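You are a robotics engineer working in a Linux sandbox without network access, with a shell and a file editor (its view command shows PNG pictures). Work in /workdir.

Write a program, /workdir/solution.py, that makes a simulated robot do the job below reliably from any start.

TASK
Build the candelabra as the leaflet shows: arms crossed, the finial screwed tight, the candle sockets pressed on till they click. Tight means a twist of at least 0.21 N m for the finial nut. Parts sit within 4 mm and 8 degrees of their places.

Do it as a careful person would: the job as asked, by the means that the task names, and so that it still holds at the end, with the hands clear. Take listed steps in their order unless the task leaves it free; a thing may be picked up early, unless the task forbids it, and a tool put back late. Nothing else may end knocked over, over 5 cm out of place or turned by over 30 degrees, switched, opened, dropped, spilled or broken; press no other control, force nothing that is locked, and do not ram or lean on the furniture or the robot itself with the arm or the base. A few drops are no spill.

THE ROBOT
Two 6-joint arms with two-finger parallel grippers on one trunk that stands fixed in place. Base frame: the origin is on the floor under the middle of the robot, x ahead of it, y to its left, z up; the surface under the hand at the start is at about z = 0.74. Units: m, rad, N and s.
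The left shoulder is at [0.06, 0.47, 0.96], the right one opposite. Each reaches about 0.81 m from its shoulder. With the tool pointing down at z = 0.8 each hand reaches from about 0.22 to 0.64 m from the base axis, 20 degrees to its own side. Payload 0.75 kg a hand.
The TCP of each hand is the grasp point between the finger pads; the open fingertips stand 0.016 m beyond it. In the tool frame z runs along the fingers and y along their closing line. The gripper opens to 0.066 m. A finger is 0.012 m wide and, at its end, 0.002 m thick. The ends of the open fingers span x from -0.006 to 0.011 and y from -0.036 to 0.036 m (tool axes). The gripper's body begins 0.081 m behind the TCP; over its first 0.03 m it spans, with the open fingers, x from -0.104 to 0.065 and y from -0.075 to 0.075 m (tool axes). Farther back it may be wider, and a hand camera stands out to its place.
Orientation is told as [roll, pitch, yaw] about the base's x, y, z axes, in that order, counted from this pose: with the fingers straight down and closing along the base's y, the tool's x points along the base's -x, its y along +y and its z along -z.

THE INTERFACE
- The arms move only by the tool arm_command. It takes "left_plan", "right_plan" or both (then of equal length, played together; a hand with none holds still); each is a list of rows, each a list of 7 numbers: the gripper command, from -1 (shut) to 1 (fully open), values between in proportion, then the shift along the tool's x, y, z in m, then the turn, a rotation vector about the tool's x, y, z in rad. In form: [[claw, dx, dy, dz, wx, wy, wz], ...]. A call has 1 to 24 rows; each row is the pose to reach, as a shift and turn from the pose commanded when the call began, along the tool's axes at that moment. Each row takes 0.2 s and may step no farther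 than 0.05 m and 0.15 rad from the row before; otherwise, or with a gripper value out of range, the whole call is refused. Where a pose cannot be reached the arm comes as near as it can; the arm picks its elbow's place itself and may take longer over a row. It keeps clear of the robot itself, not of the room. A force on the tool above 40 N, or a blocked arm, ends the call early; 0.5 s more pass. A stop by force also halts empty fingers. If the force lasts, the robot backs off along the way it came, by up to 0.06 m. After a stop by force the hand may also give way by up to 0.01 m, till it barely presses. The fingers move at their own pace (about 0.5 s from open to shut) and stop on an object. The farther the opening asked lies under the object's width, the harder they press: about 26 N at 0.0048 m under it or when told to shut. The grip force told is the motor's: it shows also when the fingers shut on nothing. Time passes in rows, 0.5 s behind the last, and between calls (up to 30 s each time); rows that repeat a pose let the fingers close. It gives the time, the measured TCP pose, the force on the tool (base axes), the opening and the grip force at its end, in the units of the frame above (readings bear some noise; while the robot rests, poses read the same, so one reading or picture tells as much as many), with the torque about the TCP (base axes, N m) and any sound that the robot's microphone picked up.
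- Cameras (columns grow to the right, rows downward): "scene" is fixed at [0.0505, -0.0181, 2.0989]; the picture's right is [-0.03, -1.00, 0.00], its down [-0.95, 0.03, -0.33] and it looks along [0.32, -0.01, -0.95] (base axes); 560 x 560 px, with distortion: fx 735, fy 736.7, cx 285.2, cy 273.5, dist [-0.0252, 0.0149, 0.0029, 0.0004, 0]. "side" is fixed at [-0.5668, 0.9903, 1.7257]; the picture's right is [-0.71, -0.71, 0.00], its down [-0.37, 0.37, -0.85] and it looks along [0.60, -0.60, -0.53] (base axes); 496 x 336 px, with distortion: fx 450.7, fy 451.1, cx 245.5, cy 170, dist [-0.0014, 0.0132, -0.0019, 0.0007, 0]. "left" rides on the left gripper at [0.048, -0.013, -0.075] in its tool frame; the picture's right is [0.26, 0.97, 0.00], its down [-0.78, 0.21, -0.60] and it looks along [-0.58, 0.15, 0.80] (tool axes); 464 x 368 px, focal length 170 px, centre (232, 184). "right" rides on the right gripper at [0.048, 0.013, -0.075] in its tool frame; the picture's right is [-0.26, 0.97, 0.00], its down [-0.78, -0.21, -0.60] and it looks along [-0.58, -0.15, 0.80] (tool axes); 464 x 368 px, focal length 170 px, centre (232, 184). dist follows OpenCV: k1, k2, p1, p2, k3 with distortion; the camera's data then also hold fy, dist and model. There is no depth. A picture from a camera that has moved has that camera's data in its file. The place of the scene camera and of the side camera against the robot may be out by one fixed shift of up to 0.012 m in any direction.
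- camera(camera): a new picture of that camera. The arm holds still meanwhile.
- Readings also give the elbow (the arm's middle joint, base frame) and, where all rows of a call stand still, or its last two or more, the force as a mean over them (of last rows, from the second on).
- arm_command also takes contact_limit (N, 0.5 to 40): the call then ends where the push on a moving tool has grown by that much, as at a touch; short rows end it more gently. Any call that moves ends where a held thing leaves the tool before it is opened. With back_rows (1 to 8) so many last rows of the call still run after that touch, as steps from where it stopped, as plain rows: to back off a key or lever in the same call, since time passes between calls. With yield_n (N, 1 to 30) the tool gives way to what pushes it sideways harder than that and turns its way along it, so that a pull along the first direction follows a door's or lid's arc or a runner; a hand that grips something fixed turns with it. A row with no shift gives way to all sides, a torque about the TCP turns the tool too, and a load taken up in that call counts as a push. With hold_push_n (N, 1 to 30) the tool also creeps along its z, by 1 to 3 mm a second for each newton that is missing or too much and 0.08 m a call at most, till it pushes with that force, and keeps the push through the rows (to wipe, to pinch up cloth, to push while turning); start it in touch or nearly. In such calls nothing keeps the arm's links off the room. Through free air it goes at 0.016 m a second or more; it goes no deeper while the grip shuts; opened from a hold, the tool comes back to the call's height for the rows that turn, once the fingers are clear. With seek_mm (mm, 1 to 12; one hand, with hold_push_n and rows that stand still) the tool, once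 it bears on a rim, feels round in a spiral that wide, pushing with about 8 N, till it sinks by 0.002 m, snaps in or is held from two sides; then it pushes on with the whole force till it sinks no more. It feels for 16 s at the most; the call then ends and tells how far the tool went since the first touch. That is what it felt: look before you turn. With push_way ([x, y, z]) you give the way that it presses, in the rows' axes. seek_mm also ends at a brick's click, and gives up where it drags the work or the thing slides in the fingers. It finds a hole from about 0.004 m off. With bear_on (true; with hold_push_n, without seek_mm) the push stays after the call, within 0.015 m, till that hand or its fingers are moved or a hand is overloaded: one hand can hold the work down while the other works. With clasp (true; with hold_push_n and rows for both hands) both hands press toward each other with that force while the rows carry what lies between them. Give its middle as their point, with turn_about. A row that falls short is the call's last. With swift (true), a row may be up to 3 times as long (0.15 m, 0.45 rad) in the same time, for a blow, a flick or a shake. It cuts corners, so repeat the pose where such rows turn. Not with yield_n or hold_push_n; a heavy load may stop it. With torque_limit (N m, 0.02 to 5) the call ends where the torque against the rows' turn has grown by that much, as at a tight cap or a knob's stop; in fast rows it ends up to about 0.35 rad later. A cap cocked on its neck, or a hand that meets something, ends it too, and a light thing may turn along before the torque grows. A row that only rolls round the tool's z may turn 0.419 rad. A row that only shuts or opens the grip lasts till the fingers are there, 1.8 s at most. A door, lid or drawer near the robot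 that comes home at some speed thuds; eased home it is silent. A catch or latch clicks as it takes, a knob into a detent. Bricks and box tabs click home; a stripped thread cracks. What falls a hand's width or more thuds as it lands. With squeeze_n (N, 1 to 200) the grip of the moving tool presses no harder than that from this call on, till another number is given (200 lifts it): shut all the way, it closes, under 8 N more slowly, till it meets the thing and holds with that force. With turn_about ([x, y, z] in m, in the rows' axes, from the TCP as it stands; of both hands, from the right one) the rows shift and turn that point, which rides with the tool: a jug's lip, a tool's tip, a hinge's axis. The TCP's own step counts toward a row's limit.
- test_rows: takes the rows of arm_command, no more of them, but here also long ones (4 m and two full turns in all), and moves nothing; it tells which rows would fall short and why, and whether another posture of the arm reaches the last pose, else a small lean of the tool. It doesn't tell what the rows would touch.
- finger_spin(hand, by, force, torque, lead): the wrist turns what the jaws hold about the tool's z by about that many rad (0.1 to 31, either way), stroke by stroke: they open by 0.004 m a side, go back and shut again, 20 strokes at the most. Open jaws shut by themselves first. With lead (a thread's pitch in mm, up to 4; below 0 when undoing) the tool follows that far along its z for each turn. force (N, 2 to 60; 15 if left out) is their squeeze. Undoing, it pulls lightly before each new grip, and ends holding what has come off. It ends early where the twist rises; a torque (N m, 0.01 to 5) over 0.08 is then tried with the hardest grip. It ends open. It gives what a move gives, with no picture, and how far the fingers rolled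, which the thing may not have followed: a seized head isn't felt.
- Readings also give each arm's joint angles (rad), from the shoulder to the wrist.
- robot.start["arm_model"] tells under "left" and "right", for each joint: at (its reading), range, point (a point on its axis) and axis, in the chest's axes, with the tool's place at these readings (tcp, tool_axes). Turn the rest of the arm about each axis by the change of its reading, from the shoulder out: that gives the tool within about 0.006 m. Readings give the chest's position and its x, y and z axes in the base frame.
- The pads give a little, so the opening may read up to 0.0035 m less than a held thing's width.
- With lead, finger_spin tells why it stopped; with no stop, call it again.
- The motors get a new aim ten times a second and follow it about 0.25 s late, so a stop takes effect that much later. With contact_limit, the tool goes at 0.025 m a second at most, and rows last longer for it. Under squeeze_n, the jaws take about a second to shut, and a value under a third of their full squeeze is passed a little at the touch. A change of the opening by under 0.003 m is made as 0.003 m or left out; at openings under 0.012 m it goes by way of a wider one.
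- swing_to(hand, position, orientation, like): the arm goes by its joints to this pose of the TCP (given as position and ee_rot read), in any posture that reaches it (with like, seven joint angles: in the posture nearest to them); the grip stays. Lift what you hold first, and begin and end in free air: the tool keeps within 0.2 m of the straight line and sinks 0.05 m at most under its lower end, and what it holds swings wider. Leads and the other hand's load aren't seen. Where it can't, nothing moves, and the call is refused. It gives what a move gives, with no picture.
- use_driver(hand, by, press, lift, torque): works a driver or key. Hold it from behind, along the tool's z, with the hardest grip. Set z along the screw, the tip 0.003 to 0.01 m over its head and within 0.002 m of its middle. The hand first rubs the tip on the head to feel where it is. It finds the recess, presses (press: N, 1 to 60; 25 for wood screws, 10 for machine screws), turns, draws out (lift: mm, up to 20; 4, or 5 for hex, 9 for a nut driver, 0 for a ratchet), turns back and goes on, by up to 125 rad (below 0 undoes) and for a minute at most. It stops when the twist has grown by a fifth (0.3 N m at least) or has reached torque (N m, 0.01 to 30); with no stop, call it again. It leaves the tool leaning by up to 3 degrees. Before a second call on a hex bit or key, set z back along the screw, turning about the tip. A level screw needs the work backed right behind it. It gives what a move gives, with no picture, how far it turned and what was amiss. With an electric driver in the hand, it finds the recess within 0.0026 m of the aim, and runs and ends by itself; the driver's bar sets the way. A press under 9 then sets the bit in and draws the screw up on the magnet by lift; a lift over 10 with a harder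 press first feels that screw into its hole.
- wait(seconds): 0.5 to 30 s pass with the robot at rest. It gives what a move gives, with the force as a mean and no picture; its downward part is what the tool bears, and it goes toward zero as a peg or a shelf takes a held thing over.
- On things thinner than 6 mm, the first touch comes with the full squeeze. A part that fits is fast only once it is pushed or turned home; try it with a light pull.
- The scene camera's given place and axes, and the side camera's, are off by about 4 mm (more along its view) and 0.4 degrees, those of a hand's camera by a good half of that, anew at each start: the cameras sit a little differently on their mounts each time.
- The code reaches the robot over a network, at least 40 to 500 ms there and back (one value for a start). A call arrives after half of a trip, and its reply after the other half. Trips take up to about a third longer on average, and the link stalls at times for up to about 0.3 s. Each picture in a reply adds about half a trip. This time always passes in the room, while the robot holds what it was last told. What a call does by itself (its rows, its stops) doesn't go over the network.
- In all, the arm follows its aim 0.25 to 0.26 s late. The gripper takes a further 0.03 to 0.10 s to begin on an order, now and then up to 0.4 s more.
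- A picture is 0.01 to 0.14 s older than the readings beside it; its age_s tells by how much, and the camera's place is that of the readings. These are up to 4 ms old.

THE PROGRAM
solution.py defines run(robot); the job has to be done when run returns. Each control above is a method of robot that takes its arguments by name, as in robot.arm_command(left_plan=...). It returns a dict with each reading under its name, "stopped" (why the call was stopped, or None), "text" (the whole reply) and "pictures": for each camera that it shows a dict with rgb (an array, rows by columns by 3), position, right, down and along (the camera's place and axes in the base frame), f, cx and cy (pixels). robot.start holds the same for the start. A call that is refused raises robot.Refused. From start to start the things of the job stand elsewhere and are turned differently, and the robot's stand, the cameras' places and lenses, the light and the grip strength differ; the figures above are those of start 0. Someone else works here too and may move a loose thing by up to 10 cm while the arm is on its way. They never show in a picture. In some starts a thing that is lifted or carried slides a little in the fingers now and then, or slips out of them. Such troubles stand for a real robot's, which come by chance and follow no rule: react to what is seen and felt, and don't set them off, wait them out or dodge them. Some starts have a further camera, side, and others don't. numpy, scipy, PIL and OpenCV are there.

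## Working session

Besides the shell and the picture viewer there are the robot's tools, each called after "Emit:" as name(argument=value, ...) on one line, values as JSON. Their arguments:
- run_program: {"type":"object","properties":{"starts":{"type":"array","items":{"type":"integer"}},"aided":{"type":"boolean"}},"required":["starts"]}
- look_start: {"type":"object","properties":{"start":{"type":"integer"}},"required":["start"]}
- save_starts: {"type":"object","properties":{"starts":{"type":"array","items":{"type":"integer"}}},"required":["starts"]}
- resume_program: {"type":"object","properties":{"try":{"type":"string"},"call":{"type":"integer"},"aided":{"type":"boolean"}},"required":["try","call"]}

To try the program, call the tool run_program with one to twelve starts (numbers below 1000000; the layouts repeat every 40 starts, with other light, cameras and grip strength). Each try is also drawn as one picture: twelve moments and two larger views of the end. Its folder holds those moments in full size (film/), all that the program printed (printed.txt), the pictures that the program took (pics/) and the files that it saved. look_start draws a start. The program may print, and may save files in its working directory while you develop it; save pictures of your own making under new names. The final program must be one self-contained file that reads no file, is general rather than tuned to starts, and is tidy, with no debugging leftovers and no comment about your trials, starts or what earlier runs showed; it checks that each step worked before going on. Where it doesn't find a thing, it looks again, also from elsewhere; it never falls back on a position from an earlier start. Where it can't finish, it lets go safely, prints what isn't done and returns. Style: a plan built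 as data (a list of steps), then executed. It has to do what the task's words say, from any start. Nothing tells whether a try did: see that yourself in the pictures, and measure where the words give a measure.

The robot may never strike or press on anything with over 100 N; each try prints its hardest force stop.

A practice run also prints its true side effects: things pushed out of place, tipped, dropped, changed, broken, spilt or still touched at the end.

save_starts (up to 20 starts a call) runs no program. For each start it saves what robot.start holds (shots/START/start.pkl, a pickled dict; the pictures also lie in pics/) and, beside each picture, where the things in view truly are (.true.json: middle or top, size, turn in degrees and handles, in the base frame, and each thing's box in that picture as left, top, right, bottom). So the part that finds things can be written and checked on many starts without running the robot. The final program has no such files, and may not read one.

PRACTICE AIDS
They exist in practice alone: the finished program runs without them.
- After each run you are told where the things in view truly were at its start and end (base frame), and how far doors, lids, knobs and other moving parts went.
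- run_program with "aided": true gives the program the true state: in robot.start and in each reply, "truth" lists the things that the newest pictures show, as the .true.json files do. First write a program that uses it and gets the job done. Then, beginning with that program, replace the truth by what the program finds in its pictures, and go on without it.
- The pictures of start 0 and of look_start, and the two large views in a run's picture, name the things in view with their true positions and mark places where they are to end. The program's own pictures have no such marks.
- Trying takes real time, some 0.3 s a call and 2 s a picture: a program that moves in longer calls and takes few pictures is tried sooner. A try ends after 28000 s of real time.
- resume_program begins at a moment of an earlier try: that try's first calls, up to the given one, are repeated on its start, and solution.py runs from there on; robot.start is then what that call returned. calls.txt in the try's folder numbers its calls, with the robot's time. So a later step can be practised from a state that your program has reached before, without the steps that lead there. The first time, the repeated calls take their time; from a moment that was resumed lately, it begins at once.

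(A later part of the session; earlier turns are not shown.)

Emit:
run_program(starts=[220,221,222,223,224,225,226,227,228,229,230,231])

```text
start 220: the program ran to its end; ended at 1396 s after 920 calls; force stops 0; side effects: none; picture: runs/077_start220/film.png
truly, at the start (base frame, m): candelabra foot middle [0.429, 0.133, 0.824], turned -85.0 degrees; faceted bead middle [0.312, 0.472, 0.754], turned -60.0 degrees; gem spacer middle [0.387, 0.479, 0.746], turned -8.0 degrees; faceted bead middle [0.285, 0.092, 0.754], turned -114.0 degrees; candelabra arm middle [0.442, 0.245, 0.763], turned 176.0 degrees; faceted bead middle [0.497, 0.37, 0.754], turned 32.0 degrees; candelabra arm middle [0.376, 0.302, 0.763], turned 0.0 degrees; drip ring middle [0.263, -0.118, 0.747], turned -152.0 degrees; taper candle middle [0.562, -0.051, 0.8], turned -120.0 degrees; drip ring middle [0.35, -0.243, 0.747], turned 102.0 degrees; taper candle middle [0.536, -0.096, 0.8], turned -120.0 degrees; drip ring middle [0.368, -0.034, 0.747], turned 116.0 degrees; taper candle middle [0.51, -0.141, 0.8], turned -120.0 degrees; drip ring middle [0.557, 0.047, 0.747], turned 172.0 degrees; taper candle middle [0.484, -0.186, 0.8], turned -120.0 degrees; finial nut middle [0.41, 0.403, 0.755], turned -120.0 degrees
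truly, at the end (base frame, m): candelabra foot middle [0.351, 0.028, 0.824], turned -83.0 degrees; faceted bead middle [0.35, 0.027, 0.871], turned 129.0 degrees; gem spacer middle [0.35, 0.028, 0.808], turned 172.0 degrees; faceted bead middle [0.351, 0.029, 0.829], turned -116.0 degrees; candelabra arm middle [0.351, 0.028, 0.866], turned -173.0 degrees; faceted bead middle [0.351, 0.027, 0.788], turned 92.0 degrees; candelabra arm middle [0.351, 0.028, 0.908], turned -82.0 degrees; drip ring middle [0.257, 0.015, 0.882], turned 28.0 degrees; taper candle middle [0.364, -0.067, 0.991], turned -108.0 degrees; drip ring middle [0.338, 0.122, 0.924], turned 3.0 degrees; taper candle middle [0.256, 0.015, 0.949], turned -89.0 degrees; drip ring middle [0.445, 0.04, 0.882], turned -138.0 degrees; taper candle middle [0.445, 0.04, 0.949], turned 178.0 degrees; drip ring middle [0.364, -0.067, 0.924], turned -157.0 degrees; taper candle middle [0.338, 0.121, 0.991], turned -179.0 degrees; finial nut middle [0.351, 0.028, 0.921], turned 177.0 degrees
Could not bring the foot within reach of both hands: the ring is not where it was.
The finial is tightened to 0.39 N m.
The candelabra is built.

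start 221: the program ran to its end; ended at 1599 s after 904 calls; force stops 0; side effects: none; picture: runs/077_start221/film.png
truly, at the start (base frame, m): candelabra foot middle [0.308, 0.147, 0.824], turned -179.0 degrees; faceted bead middle [0.422, 0.498, 0.754], turned -45.0 degrees; gem spacer middle [0.299, 0.496, 0.746], turned -126.0 degrees; faceted bead middle [0.514, 0.322, 0.754], turned 9.0 degrees; candelabra arm middle [0.316, 0.403, 0.763], turned 173.0 degrees; faceted bead middle [0.235, 0.47, 0.754], turned 163.0 degrees; candelabra arm middle [0.321, 0.31, 0.763], turned -7.0 degrees; drip ring middle [0.221, -0.028, 0.747], turned 15.0 degrees; taper candle middle [0.4, -0.006, 0.8], turned -68.0 degrees; drip ring middle [0.296, -0.116, 0.747], turned -8.0 degrees; taper candle middle [0.42, -0.054, 0.8], turned -68.0 degrees; drip ring middle [0.304, -0.015, 0.747], turned 173.0 degrees; taper candle middle [0.44, -0.102, 0.8], turned -68.0 degrees; drip ring middle [0.445, 0.114, 0.747], turned 175.0 degrees; taper candle middle [0.459, -0.15, 0.8], turned -68.0 degrees; finial nut middle [0.525, 0.405, 0.755], turned 33.0 degrees
truly, at the end (base frame, m): candelabra foot middle [0.305, 0.048, 0.824], turned -168.0 degrees; faceted bead middle [0.305, 0.047, 0.788], turned 85.0 degrees; gem spacer middle [0.305, 0.047, 0.808], turned -70.0 degrees; faceted bead middle [0.305, 0.048, 0.829], turned 58.0 degrees; candelabra arm middle [0.305, 0.048, 0.908], turned -166.0 degrees; faceted bead middle [0.305, 0.049, 0.871], turned -148.0 degrees; candelabra arm middle [0.305, 0.048, 0.866], turned 102.0 degrees; drip ring middle [0.398, 0.071, 0.924], turned -73.0 degrees; taper candle middle [0.324, -0.046, 0.949], turned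 -137.0 degrees; drip ring middle [0.213, 0.025, 0.924], turned 34.0 degrees; taper candle middle [0.213, 0.024, 0.991], turned -138.0 degrees; drip ring middle [0.325, -0.045, 0.882], turned -176.0 degrees; taper candle middle [0.397, 0.07, 0.991], turned -128.0 degrees; drip ring middle [0.285, 0.141, 0.882], turned -165.0 degrees; taper candle middle [0.286, 0.14, 0.949], turned -126.0 degrees; finial nut middle [0.305, 0.048, 0.921], turned -162.0 degrees
The finial is tightened to 0.39 N m.
The candelabra is built.

start 222: the program ran to its end; ended at 1826 s after 892 calls; force stops 0; side effects: none; picture: runs/077_start222/film.png
truly, at the start (base frame, m): candelabra foot middle [0.341, 0.063, 0.824], turned -95.0 degrees; faceted bead middle [0.471, 0.373, 0.754], turned 15.0 degrees; gem spacer middle [0.41, 0.363, 0.746], turned 67.0 degrees; faceted bead middle [0.508, 0.163, 0.754], turned -162.0 degrees; candelabra arm middle [0.315, 0.206, 0.763], turned 4.0 degrees; faceted bead middle [0.552, 0.365, 0.754], turned 87.0 degrees; candelabra arm middle [0.341, 0.289, 0.763], turned 12.0 degrees; drip ring middle [0.229, -0.112, 0.747], turned 87.0 degrees; taper candle middle [0.504, -0.132, 0.8], turned -93.0 degrees; drip ring middle [0.352, -0.404, 0.747], turned -151.0 degrees; taper candle middle [0.501, -0.184, 0.8], turned -93.0 degrees; drip ring middle [0.473, 0.002, 0.747], turned -30.0 degrees; taper candle middle [0.498, -0.236, 0.8], turned -93.0 degrees; drip ring middle [0.303, -0.193, 0.747], turned -36.0 degrees; taper candle middle [0.495, -0.288, 0.8], turned -93.0 degrees; finial nut middle [0.226, 0.125, 0.755], turned 93.0 degrees
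truly, at the end (base frame, m): candelabra foot middle [0.322, 0.036, 0.824], turned -109.0 degrees; faceted bead middle [0.322, 0.037, 0.871], turned 35.0 degrees; gem spacer middle [0.322, 0.036, 0.808], turned -83.0 degrees; faceted bead middle [0.322, 0.037, 0.829], turned -54.0 degrees; candelabra arm middle [0.322, 0.036, 0.866], turned 68.0 degrees; faceted bead middle [0.322, 0.036, 0.788], turned 147.0 degrees; candelabra arm middle [0.322, 0.036, 0.908], turned 161.0 degrees; drip ring middle [0.287, -0.052, 0.882], turned 176.0 degrees; taper candle middle [0.287, -0.052, 0.949], turned -94.0 degrees; drip ring middle [0.231, 0.066, 0.924], turned -3.0 degrees; taper candle middle [0.231, 0.066, 0.991], turned -73.0 degrees; drip ring middle [0.356, 0.125, 0.882], turned 49.0 degrees; taper candle middle [0.411, 0.006, 0.991], turned -174.0 degrees; drip ring middle [0.411, 0.006, 0.924], turned 173.0 degrees; taper candle middle [0.357, 0.124, 0.949], turned -163.0 degrees; finial nut middle [0.322, 0.036, 0.921], turned 56.0 degrees
The finial is tightened to 0.39 N m.
The candelabra is built.

start 223: the program ran to its end; ended at 1934 s after 986 calls; force stops 0; side effects: none; picture: runs/077_start223/film.png
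truly, at the start (base frame, m): candelabra foot middle [0.397, 0.083, 0.824], turned -166.0 degrees; faceted bead middle [0.539, 0.134, 0.754], turned 51.0 degrees; gem spacer middle [0.419, 0.429, 0.746], turned 9.0 degrees; faceted bead middle [0.548, 0.258, 0.754], turned 148.0 degrees; candelabra arm middle [0.353, 0.209, 0.763], turned 3.0 degrees; faceted bead middle [0.297, 0.443, 0.754], turned -60.0 degrees; candelabra arm middle [0.312, 0.291, 0.763], turned 13.0 degrees; drip ring middle [0.282, -0.22, 0.747], turned 179.0 degrees; taper candle middle [0.458, -0.122, 0.8], turned -90.0 degrees; drip ring middle [0.226, -0.031, 0.747], turned -159.0 degrees; taper candle middle [0.458, -0.174, 0.8], turned -90.0 degrees; drip ring middle [0.54, 0.059, 0.747], turned 111.0 degrees; taper candle middle [0.458, -0.226, 0.8], turned -90.0 degrees; drip ring middle [0.561, -0.237, 0.747], turned 79.0 degrees; taper candle middle [0.458, -0.278, 0.8], turned -90.0 degrees; finial nut middle [0.59, 0.355, 0.755], turned -159.0 degrees
truly, at the end (base frame, m): candelabra foot middle [0.341, 0.028, 0.824], turned 78.0 degrees; faceted bead middle [0.341, 0.029, 0.788], turned -38.0 degrees; gem spacer middle [0.341, 0.029, 0.808], turned 110.0 degrees; faceted bead middle [0.342, 0.028, 0.829], turned 20.0 degrees; candelabra arm middle [0.341, 0.028, 0.866], turned -11.0 degrees; faceted bead middle [0.341, 0.028, 0.871], turned -151.0 degrees; candelabra arm middle [0.341, 0.028, 0.908], turned 75.0 degrees; drip ring middle [0.433, 0.009, 0.882], turned -41.0 degrees; taper candle middle [0.316, -0.063, 0.991], turned -100.0 degrees; drip ring middle [0.316, -0.063, 0.924], turned 90.0 degrees; taper candle middle [0.247, 0.047, 0.949], turned -80.0 degrees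; drip ring middle [0.366, 0.12, 0.924], turned 142.0 degrees; taper candle middle [0.434, 0.009, 0.949], turned 179.0 degrees; drip ring middle [0.248, 0.047, 0.882], turned 80.0 degrees; taper candle middle [0.366, 0.12, 0.991], turned -170.0 degrees; finial nut middle [0.341, 0.028, 0.921], turned 164.0 degrees
Could not thread the first purple bead: the purple bead is not where it was.
Could not thread the first arm: the left arm fell short of its goal.
The finial is tightened to 0.41 N m.
The candelabra is built.

start 224: the program ran to its end; ended at 1549 s after 947 calls; force stops 0; side effects: none; picture: runs/077_start224/film.png
truly, at the start (base frame, m): candelabra foot middle [0.527, 0.061, 0.824], turned 174.0 degrees; faceted bead middle [0.649, 0.239, 0.754], turned -121.0 degrees; gem spacer middle [0.345, 0.266, 0.746], turned -13.0 degrees; faceted bead middle [0.335, 0.148, 0.754], turned -24.0 degrees; candelabra arm middle [0.633, 0.362, 0.763], turned 169.0 degrees; faceted bead middle [0.3, 0.437, 0.754], turned 117.0 degrees; candelabra arm middle [0.496, 0.269, 0.763], turned 3.0 degrees; drip ring middle [0.379, -0.128, 0.747], turned 82.0 degrees; taper candle middle [0.561, -0.144, 0.8], turned -86.0 degrees; drip ring middle [0.466, -0.183, 0.747], turned -10.0 degrees; taper candle middle [0.565, -0.195, 0.8], turned -86.0 degrees; drip ring middle [0.469, -0.084, 0.747], turned -12.0 degrees; taper candle middle [0.569, -0.247, 0.8], turned -86.0 degrees; drip ring middle [0.447, -0.265, 0.747], turned 101.0 degrees; taper candle middle [0.572, -0.299, 0.8], turned -86.0 degrees; finial nut middle [0.463, 0.352, 0.755], turned 60.0 degrees
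truly, at the end (base frame, m): candelabra foot middle [0.316, 0.031, 0.824], turned -124.0 degrees; faceted bead middle [0.315, 0.032, 0.871], turned -173.0 degrees; gem spacer middle [0.316, 0.031, 0.808], turned 77.0 degrees; faceted bead middle [0.316, 0.031, 0.829], turned -36.0 degrees; candelabra arm middle [0.316, 0.031, 0.908], turned 57.0 degrees; faceted bead middle [0.316, 0.031, 0.788], turned -92.0 degrees; candelabra arm middle [0.316, 0.031, 0.866], turned 148.0 degrees; drip ring middle [0.396, -0.019, 0.882], turned 132.0 degrees; taper candle middle [0.264, -0.048, 0.991], turned -53.0 degrees; drip ring middle [0.235, 0.081, 0.882], turned 50.0 degrees; taper candle middle [0.396, -0.02, 0.949], turned -76.0 degrees; drip ring middle [0.264, -0.048, 0.924], turned -33.0 degrees; taper candle middle [0.235, 0.081, 0.949], turned -73.0 degrees; drip ring middle [0.367, 0.111, 0.924], turned -106.0 degrees; taper candle middle [0.367, 0.111, 0.991], turned -126.0 degrees; finial nut middle [0.316, 0.031, 0.921], turned -137.0 degrees
The finial is tightened to 0.41 N m.
Could not put on socket 3: stopped in row 8 (right hand): the held thing left the tool; the commanded pose is now the measured one.
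The candelabra is built.

start 225: the program ran to its end; ended at 1249 s after 823 calls; force stops 0; side effects: none; picture: runs/077_start225/film.png
truly, at the start (base frame, m): candelabra foot middle [0.469, 0.105, 0.824], turned 104.0 degrees; faceted bead middle [0.596, 0.409, 0.754], turned 146.0 degrees; gem spacer middle [0.408, 0.513, 0.746], turned 86.0 degrees; faceted bead middle [0.433, 0.42, 0.754], turned 78.0 degrees; candelabra arm middle [0.496, 0.261, 0.763], turned -3.0 degrees; faceted bead middle [0.275, 0.39, 0.754], turned -126.0 degrees; candelabra arm middle [0.444, 0.338, 0.763], turned -12.0 degrees; drip ring middle [0.265, 0.02, 0.747], turned -80.0 degrees; taper candle middle [0.508, -0.072, 0.8], turned -90.0 degrees; drip ring middle [0.608, -0.014, 0.747], turned -58.0 degrees; taper candle middle [0.508, -0.124, 0.8], turned -90.0 degrees; drip ring middle [0.286, 0.278, 0.747], turned 109.0 degrees; taper candle middle [0.508, -0.176, 0.8], turned -90.0 degrees; drip ring middle [0.391, -0.121, 0.747], turned -14.0 degrees; taper candle middle [0.508, -0.228, 0.8], turned -90.0 degrees; finial nut middle [0.345, 0.453, 0.755], turned 92.0 degrees
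truly, at the end (base frame, m): candelabra foot middle [0.313, 0.037, 0.824], turned 72.0 degrees; faceted bead middle [0.313, 0.038, 0.788], turned -71.0 degrees; gem spacer middle [0.313, 0.037, 0.808], turned 118.0 degrees; faceted bead middle [0.314, 0.037, 0.829], turned 149.0 degrees; candelabra arm middle [0.313, 0.037, 0.866], turned 72.0 degrees; faceted bead middle [0.313, 0.037, 0.871], turned -57.0 degrees; candelabra arm middle [0.313, 0.037, 0.908], turned -18.0 degrees; drip ring middle [0.342, 0.128, 0.882], turned 170.0 degrees; taper candle middle [0.283, -0.053, 0.949], turned -70.0 degrees; drip ring middle [0.283, -0.052, 0.882], turned 2.0 degrees; taper candle middle [0.222, 0.067, 0.991], turned -71.0 degrees; drip ring middle [0.403, 0.008, 0.924], turned -141.0 degrees; taper candle middle [0.403, 0.007, 0.991], turned -160.0 degrees; drip ring middle [0.223, 0.067, 0.924], turned -24.0 degrees; taper candle middle [0.342, 0.127, 0.949], turned -151.0 degrees; finial nut middle [0.313, 0.037, 0.921], turned 51.0 degrees
The finial is tightened to 0.41 N m.
The candelabra is built.

start 226: the program ran to its end; ended at 1667 s after 912 calls; force stops 0; side effects: none; picture: runs/077_start226/film.png
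truly, at the start (base frame, m): candelabra foot middle [0.535, -0.023, 0.824], turned 131.0 degrees; faceted bead middle [0.612, 0.164, 0.754], turned -57.0 degrees; gem spacer middle [0.338, 0.344, 0.746], turned 176.0 degrees; faceted bead middle [0.466, 0.301, 0.754], turned 74.0 degrees; candelabra arm middle [0.456, 0.133, 0.763], turned -3.0 degrees; faceted bead middle [0.561, 0.364, 0.754], turned -52.0 degrees; candelabra arm middle [0.538, 0.24, 0.763], turned 4.0 degrees; drip ring middle [0.385, 0.028, 0.747], turned 70.0 degrees; taper candle middle [0.591, -0.209, 0.8], turned -89.0 degrees; drip ring middle [0.486, -0.309, 0.747], turned -87.0 degrees; taper candle middle [0.592, -0.261, 0.8], turned -89.0 degrees; drip ring middle [0.388, -0.301, 0.747], turned 144.0 degrees; taper candle middle [0.593, -0.313, 0.8], turned -89.0 degrees; drip ring middle [0.503, -0.196, 0.747], turned 21.0 degrees; taper candle middle [0.594, -0.365, 0.8], turned -89.0 degrees; finial nut middle [0.365, 0.231, 0.755], turned -169.0 degrees
truly, at the end (base frame, m): candelabra foot middle [0.368, 0.013, 0.824], turned 89.0 degrees; faceted bead middle [0.367, 0.014, 0.871], turned -46.0 degrees; gem spacer middle [0.368, 0.012, 0.808], turned -88.0 degrees; faceted bead middle [0.368, 0.014, 0.829], turned 54.0 degrees; candelabra arm middle [0.368, 0.013, 0.908], turned -91.0 degrees; faceted bead middle [0.367, 0.013, 0.788], turned -93.0 degrees; candelabra arm middle [0.368, 0.013, 0.866], turned -1.0 degrees; drip ring middle [0.37, 0.108, 0.924], turned 172.0 degrees; taper candle middle [0.37, 0.108, 0.991], turned 95.0 degrees; drip ring middle [0.273, 0.015, 0.882], turned -136.0 degrees; taper candle middle [0.462, 0.011, 0.949], turned -160.0 degrees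; drip ring middle [0.463, 0.012, 0.882], turned -36.0 degrees; taper candle middle [0.365, -0.081, 0.991], turned -59.0 degrees; drip ring middle [0.365, -0.082, 0.924], turned -110.0 degrees; taper candle middle [0.273, 0.015, 0.949], turned -87.0 degrees; finial nut middle [0.368, 0.013, 0.921], turned 37.0 degrees
Could not thread the pink bead: the pink bead is not where it was.
The finial is tightened to 0.39 N m.
The candelabra is built.

start 227: the program ran to its end; ended at 1378 s after 868 calls; force stops 0; side effects: none; picture: runs/077_start227/film.png
truly, at the start (base frame, m): candelabra foot middle [0.354, 0.039, 0.824], turned -167.0 degrees; faceted bead middle [0.54, 0.009, 0.754], turned 178.0 degrees; gem spacer middle [0.491, 0.292, 0.746], turned -68.0 degrees; faceted bead middle [0.485, 0.113, 0.754], turned -40.0 degrees; candelabra arm middle [0.574, 0.26, 0.763], turned 81.0 degrees; faceted bead middle [0.281, 0.352, 0.754], turned 147.0 degrees; candelabra arm middle [0.391, 0.189, 0.763], turned -4.0 degrees; drip ring middle [0.519, -0.067, 0.747], turned -114.0 degrees; taper candle middle [0.49, -0.154, 0.8], turned -84.0 degrees; drip ring middle [0.273, -0.096, 0.747], turned 144.0 degrees; taper candle middle [0.496, -0.206, 0.8], turned -84.0 degrees; drip ring middle [0.374, -0.166, 0.747], turned -78.0 degrees; taper candle middle [0.502, -0.257, 0.8], turned -84.0 degrees; drip ring middle [0.515, -0.416, 0.747], turned 131.0 degrees; taper candle middle [0.507, -0.309, 0.8], turned -84.0 degrees; finial nut middle [0.378, 0.338, 0.755], turned 108.0 degrees
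truly, at the end (base frame, m): candelabra foot middle [0.332, 0.028, 0.824], turned -159.0 degrees; faceted bead middle [0.331, 0.028, 0.871], turned 78.0 degrees; gem spacer middle [0.332, 0.028, 0.808], turned -87.0 degrees; faceted bead middle [0.332, 0.027, 0.829], turned -49.0 degrees; candelabra arm middle [0.332, 0.028, 0.908], turned 111.0 degrees; faceted bead middle [0.332, 0.028, 0.788], turned -122.0 degrees; candelabra arm middle [0.332, 0.028, 0.866], turned -157.0 degrees; drip ring middle [0.244, -0.01, 0.882], turned -83.0 degrees; taper candle middle [0.244, -0.009, 0.949], turned -84.0 degrees; drip ring middle [0.419, 0.065, 0.882], turned 22.0 degrees; taper candle middle [0.366, -0.061, 0.991], turned -95.0 degrees; drip ring middle [0.365, -0.061, 0.924], turned -69.0 degrees; taper candle middle [0.297, 0.116, 0.991], turned -144.0 degrees; drip ring middle [0.298, 0.116, 0.924], turned 71.0 degrees; taper candle middle [0.419, 0.064, 0.949], turned -164.0 degrees; finial nut middle [0.332, 0.028, 0.921], turned 39.0 degrees
The finial is tightened to 0.39 N m.
The candelabra is built.

start 228: the program ran to its end; ended at 2160 s after 1146 calls; force stops 0; side effects: none; picture: runs/077_start228/film.png
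truly, at the start (base frame, m): candelabra foot middle [0.302, -0.062, 0.824], turned 87.0 degrees; faceted bead middle [0.247, 0.187, 0.754], turned 112.0 degrees; gem spacer middle [0.231, 0.27, 0.746], turned 15.0 degrees; faceted bead middle [0.396, 0.267, 0.754], turned -155.0 degrees; candelabra arm middle [0.321, 0.079, 0.763], turned 166.0 degrees; faceted bead middle [0.331, 0.165, 0.754], turned 83.0 degrees; candelabra arm middle [0.5, 0.157, 0.763], turned 84.0 degrees; drip ring middle [0.235, -0.427, 0.747], turned 119.0 degrees; taper candle middle [0.458, -0.222, 0.8], turned -90.0 degrees; drip ring middle [0.203, -0.292, 0.747], turned 110.0 degrees; taper candle middle [0.458, -0.274, 0.8], turned -90.0 degrees; drip ring middle [0.309, -0.274, 0.747], turned 4.0 degrees; taper candle middle [0.458, -0.326, 0.8], turned -90.0 degrees; drip ring middle [0.501, -0.471, 0.747], turned 151.0 degrees; taper candle middle [0.458, -0.378, 0.8], turned -90.0 degrees; finial nut middle [0.4, 0.173, 0.755], turned -177.0 degrees
truly, at the end (base frame, m): candelabra foot middle [0.306, 0.03, 0.824], turned 67.0 degrees; faceted bead middle [0.305, 0.03, 0.871], turned -51.0 degrees; gem spacer middle [0.306, 0.03, 0.808], turned 145.0 degrees; faceted bead middle [0.306, 0.03, 0.829], turned -26.0 degrees; candelabra arm middle [0.306, 0.03, 0.866], turned 157.0 degrees; faceted bead middle [0.305, 0.03, 0.788], turned 172.0 degrees; candelabra arm middle [0.306, 0.03, 0.908], turned 66.0 degrees; drip ring middle [0.268, -0.057, 0.924], turned 19.0 degrees; taper candle middle [0.393, -0.006, 0.949], turned 65.0 degrees; drip ring middle [0.218, 0.067, 0.882], turned -40.0 degrees; taper candle middle [0.218, 0.067, 0.949], turned 90.0 degrees; drip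 ring middle [0.394, -0.006, 0.882], turned 114.0 degrees; taper candle middle [0.267, -0.057, 0.991], turned -140.0 degrees; drip ring middle [0.344, 0.118, 0.924], turned 102.0 degrees; taper candle middle [0.344, 0.117, 0.991], turned -171.0 degrees; finial nut middle [0.306, 0.03, 0.921], turned 115.0 degrees
Could not start the finial on its thread: stopped in row 12 (left hand): the held thing left the tool; the commanded pose is now the measured one.
The finial is tightened to 0.40 N m.
Could not put on socket 2: stopped in row 5 (right hand): the held thing left the tool; the commanded pose is now the measured one.
Could not put on socket 4: stopped in row 17 (right hand): the held thing left the tool; the commanded pose is now the measured one.
The candelabra is built.

start 229: the program ran to its end; ended at 1594 s after 861 calls; force stops 0; side effects: none; picture: runs/077_start229/film.png
truly, at the start (base frame, m): candelabra foot middle [0.523, 0.054, 0.824], turned 13.0 degrees; faceted bead middle [0.384, 0.407, 0.754], turned -58.0 degrees; gem spacer middle [0.383, 0.274, 0.746], turned 177.0 degrees; faceted bead middle [0.452, 0.273, 0.754], turned 96.0 degrees; candelabra arm middle [0.349, 0.135, 0.763], turned 86.0 degrees; faceted bead middle [0.293, 0.342, 0.754], turned -76.0 degrees; candelabra arm middle [0.527, 0.196, 0.763], turned -174.0 degrees; drip ring middle [0.312, -0.088, 0.747], turned 134.0 degrees; taper candle middle [0.523, -0.101, 0.8], turned -93.0 degrees; drip ring middle [0.343, -0.228, 0.747], turned -5.0 degrees; taper candle middle [0.52, -0.153, 0.8], turned -93.0 degrees; drip ring middle [0.656, -0.223, 0.747], turned -46.0 degrees; taper candle middle [0.517, -0.205, 0.8], turned -93.0 degrees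; drip ring middle [0.638, -0.097, 0.747], turned 29.0 degrees; taper candle middle [0.514, -0.257, 0.8], turned -93.0 degrees; finial nut middle [0.535, 0.281, 0.755], turned -146.0 degrees
truly, at the end (base frame, m): candelabra foot middle [0.324, 0.02, 0.824], turned 25.0 degrees; faceted bead middle [0.324, 0.02, 0.788], turned -58.0 degrees; gem spacer middle [0.325, 0.02, 0.808], turned 97.0 degrees; faceted bead middle [0.324, 0.02, 0.829], turned 136.0 degrees; candelabra arm middle [0.324, 0.02, 0.866], turned 27.0 degrees; faceted bead middle [0.324, 0.02, 0.871], turned 165.0 degrees; candelabra arm middle [0.324, 0.02, 0.908], turned 117.0 degrees; drip ring middle [0.281, 0.104, 0.924], turned 44.0 degrees; taper candle middle [0.239, -0.024, 0.949], turned -64.0 degrees; drip ring middle [0.408, 0.063, 0.882], turned -64.0 degrees; taper candle middle [0.367, -0.065, 0.991], turned -93.0 degrees; drip ring middle [0.367, -0.065, 0.924], turned -7.0 degrees; taper candle middle [0.281, 0.104, 0.991], turned -134.0 degrees; drip ring middle [0.239, -0.024, 0.882], turned -50.0 degrees; taper candle middle [0.408, 0.063, 0.949], turned -153.0 degrees; finial nut middle [0.324, 0.02, 0.921], turned 26.0 degrees
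The finial is tightened to 0.41 N m.
The candelabra is built.

start 230: the program ran to its end; ended at 1557 s after 971 calls; force stops 0; side effects: none; picture: runs/077_start230/film.png
truly, at the start (base frame, m): candelabra foot middle [0.49, 0.186, 0.824], turned -94.0 degrees; faceted bead middle [0.352, 0.359, 0.754], turned 53.0 degrees; gem spacer middle [0.304, 0.258, 0.746], turned 164.0 degrees; faceted bead middle [0.349, 0.444, 0.754], turned 33.0 degrees; candelabra arm middle [0.462, 0.301, 0.763], turned 0.0 degrees; faceted bead middle [0.542, 0.529, 0.754], turned -120.0 degrees; candelabra arm middle [0.548, 0.431, 0.763], turned -179.0 degrees; drip ring middle [0.644, 0.139, 0.747], turned 73.0 degrees; taper candle middle [0.502, 0.043, 0.8], turned -73.0 degrees; drip ring middle [0.348, -0.039, 0.747], turned -118.0 degrees; taper candle middle [0.517, -0.007, 0.8], turned -73.0 degrees; drip ring middle [0.329, 0.146, 0.747], turned 158.0 degrees; taper candle middle [0.532, -0.057, 0.8], turned -73.0 degrees; drip ring middle [0.337, -0.149, 0.747], turned -178.0 degrees; taper candle middle [0.547, -0.107, 0.8], turned -73.0 degrees; finial nut middle [0.446, 0.535, 0.755], turned -83.0 degrees
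truly, at the end (base frame, m): candelabra foot middle [0.315, 0.036, 0.824], turned -145.0 degrees; faceted bead middle [0.315, 0.036, 0.871], turned 163.0 degrees; gem spacer middle [0.315, 0.036, 0.808], turned 16.0 degrees; faceted bead middle [0.314, 0.036, 0.829], turned -146.0 degrees; candelabra arm middle [0.315, 0.036, 0.866], turned -55.0 degrees; faceted bead middle [0.315, 0.035, 0.788], turned -10.0 degrees; candelabra arm middle [0.315, 0.036, 0.908], turned 35.0 degrees; drip ring middle [0.237, -0.018, 0.924], turned 83.0 degrees; taper candle middle [0.393, 0.09, 0.991], turned -41.0 degrees; drip ring middle [0.261, 0.115, 0.882], turned 128.0 degrees; taper candle middle [0.237, -0.018, 0.991], turned -53.0 degrees; drip ring middle [0.393, 0.09, 0.924], turned -78.0 degrees; taper candle middle [0.369, -0.043, 0.949], turned -83.0 degrees; drip ring middle [0.369, -0.043, 0.882], turned -108.0 degrees; taper candle middle [0.261, 0.114, 0.949], turned -45.0 degrees; finial nut middle [0.315, 0.036, 0.921], turned 151.0 degrees
Could not bring the foot within reach of both hands: the fingers did not close on the ring.
The finial is tightened to 0.39 N m.
Could not put on drip ring 3: stopped in row 6 (right hand): the held thing left the tool; the commanded pose is now the measured one.
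The candelabra is built.

start 231: the program ran to its end; ended at 1464 s after 868 calls; force stops 0; side effects: none; picture: runs/077_start231/film.png
truly, at the start (base frame, m): candelabra foot middle [0.368, 0.039, 0.824], turned 141.0 degrees; faceted bead middle [0.548, 0.419, 0.754], turned 163.0 degrees; gem spacer middle [0.522, 0.189, 0.746], turned -5.0 degrees; faceted bead middle [0.443, 0.345, 0.754], turned -91.0 degrees; candelabra arm middle [0.339, 0.192, 0.763], turned -5.0 degrees; faceted bead middle [0.536, 0.254, 0.754], turned -166.0 degrees; candelabra arm middle [0.373, 0.258, 0.763], turned 0.0 degrees; drip ring middle [0.288, -0.12, 0.747], turned 142.0 degrees; taper candle middle [0.512, -0.107, 0.8], turned -92.0 degrees; drip ring middle [0.317, -0.366, 0.747], turned 130.0 degrees; taper candle middle [0.51, -0.159, 0.8], turned -92.0 degrees; drip ring middle [0.583, 0.07, 0.747], turned -163.0 degrees; taper candle middle [0.508, -0.211, 0.8], turned -92.0 degrees; drip ring middle [0.421, -0.119, 0.747], turned 115.0 degrees; taper candle middle [0.506, -0.263, 0.8], turned -92.0 degrees; finial nut middle [0.315, 0.328, 0.755], turned 39.0 degrees
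truly, at the end (base frame, m): candelabra foot middle [0.337, 0.049, 0.824], turned 121.0 degrees; faceted bead middle [0.337, 0.049, 0.871], turned -97.0 degrees; gem spacer middle [0.336, 0.048, 0.808], turned -36.0 degrees; faceted bead middle [0.336, 0.05, 0.829], turned -102.0 degrees; candelabra arm middle [0.336, 0.049, 0.908], turned 33.0 degrees; faceted bead middle [0.337, 0.048, 0.788], turned -93.0 degrees; candelabra arm middle [0.336, 0.049, 0.866], turned 120.0 degrees; drip ring middle [0.384, -0.034, 0.882], turned 142.0 degrees; taper candle middle [0.256, -0.002, 0.991], turned -80.0 degrees; drip ring middle [0.289, 0.132, 0.882], turned -89.0 degrees; taper candle middle [0.383, -0.034, 0.949], turned -101.0 degrees; drip ring middle [0.417, 0.1, 0.924], turned 146.0 degrees; taper candle middle [0.289, 0.131, 0.949], turned -142.0 degrees; drip ring middle [0.257, -0.003, 0.924], turned 115.0 degrees; taper candle middle [0.416, 0.1, 0.991], turned -155.0 degrees; finial nut middle [0.337, 0.049, 0.921], turned 59.0 degrees
The finial is tightened to 0.41 N m.
The candelabra is built.
```

View /workdir/runs/077_start228/film.png

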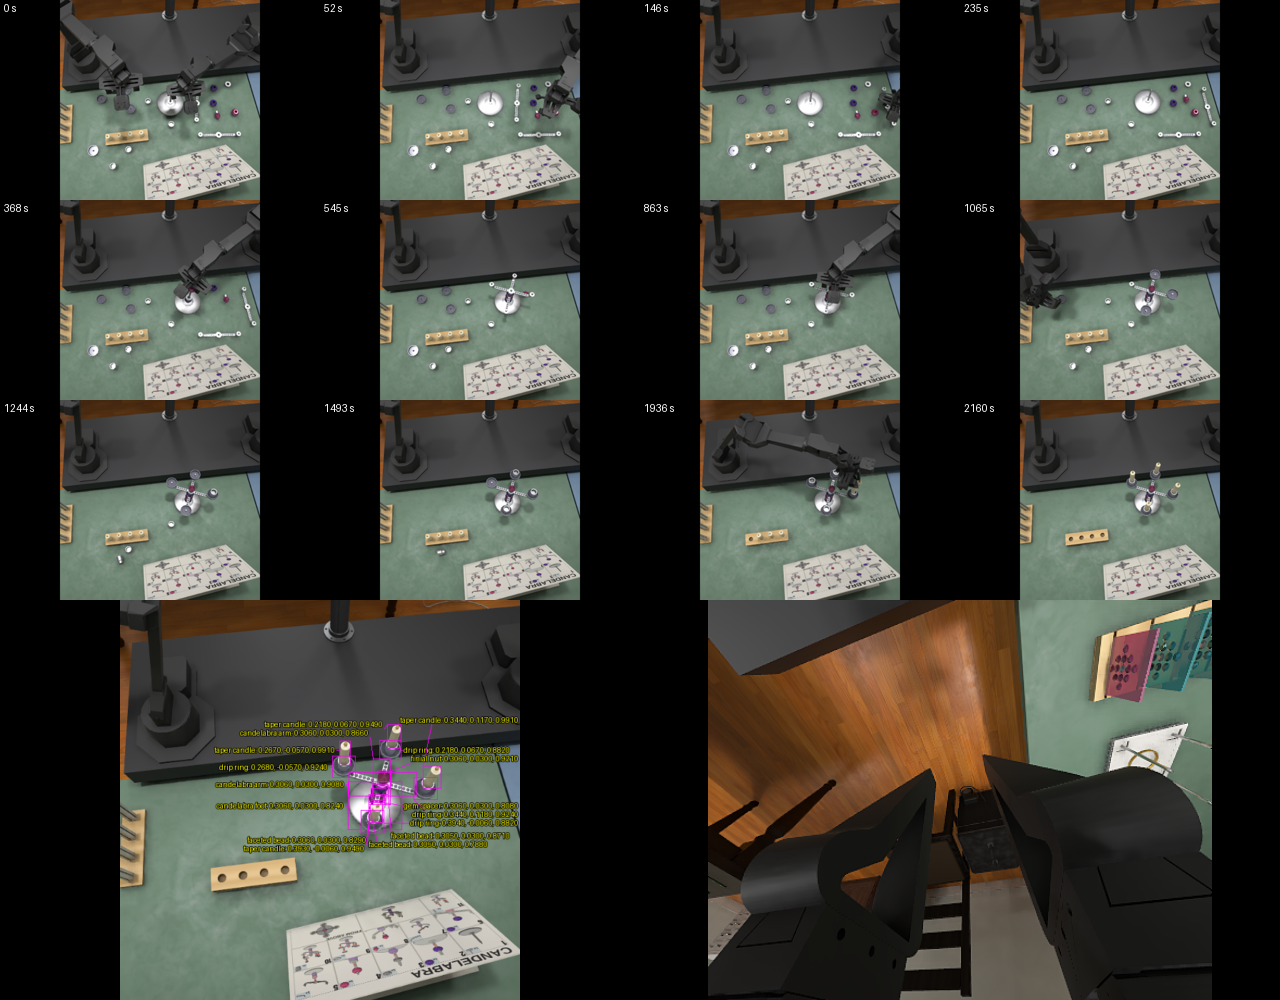

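```bash
cd /workdir && for s in 220 221 222 223 224 225 226 227 228 229 230 231; do echo "== $s"; ls runs/077_start$s | tr '\n' ' '; echo; grep -n -i -E "left the tool|thud|crack|click|stopped" runs/077_start$s/calls.txt | cut -c1-170 | head -30; done | head -150; head -5 runs/077_start228/calls.txt | cut -c1-250
```

```text
== 220
calls.txt film film.png pics printed.txt solution.py 
== 221
calls.txt film film.png pics printed.txt solution.py 
== 222
calls.txt film film.png pics printed.txt solution.py 
== 223
calls.txt film film.png pics printed.txt solution.py 
== 224
calls.txt film film.png pics printed.txt solution.py 
== 225
calls.txt film film.png pics printed.txt solution.py 
== 226
calls.txt film film.png pics printed.txt solution.py 
== 227
calls.txt film film.png pics printed.txt solution.py 
== 228
calls.txt film film.png pics printed.txt solution.py 
== 229
calls.txt film film.png pics printed.txt solution.py 
== 230
calls.txt film film.png pics printed.txt solution.py 
== 231
calls.txt film film.png pics printed.txt solution.py 
1 5.6 s arm_command
2 8.7 s arm_command
3 9.8 s swing_to
4 14.2 s arm_command
5 15.3 s swing_to
```

```bash
cd /workdir && cp solution.py /tmp/final_v16a.py && rm -rf /tmp/src_ctx16 && cp -r src /tmp/src_ctx16 && sed -n 1,40p solution.py && sed -n '/^def run(/,$p' solution.py
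```

```text
"""Build the candelabra of the leaflet with two arms.

The parts are found in the scene camera's picture and then serve as landmarks to calibrate both arms and
their cameras. The job itself is the list PLAN, which is worked off step by step; every step is checked.
"""
import collections
import contextlib
import functools
import itertools

import cv2
import numpy as np
from scipy.optimize import least_squares, linear_sum_assignment
from scipy.spatial.transform import Rotation

TABLE = 0.74
UP = np.array([0.0, 0.0, 1.0])
DOWNWARD = np.diag([-1.0, 1.0, -1.0])


class Failed(Exception):
    """A step did not work; it may be tried again."""


# ---------------------------------------------------------------- geometry

def turn(vector):
    return cv2.Rodrigues(np.asarray(vector, float))[0]


def turn_of(matrix):
    return Rotation.from_matrix(matrix).as_rotvec()


def rz(angle):
    c, s = np.cos(angle), np.sin(angle)
    return np.array([[c, -s, 0], [s, c, 0], [0, 0, 1]])


def ry(angle):
def run(robot):
    bench, left = Bench(robot), list(PLAN)
    while left and attempt(bench, *left[0]):
        left.pop(0)
    if left:
        with contextlib.suppress(Failed, robot.Refused):
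            clear_hands(bench)
    print('Not done: ' + '; '.join(step[0] for step in left) + '.' if left else 'The candelabra is built.')
```

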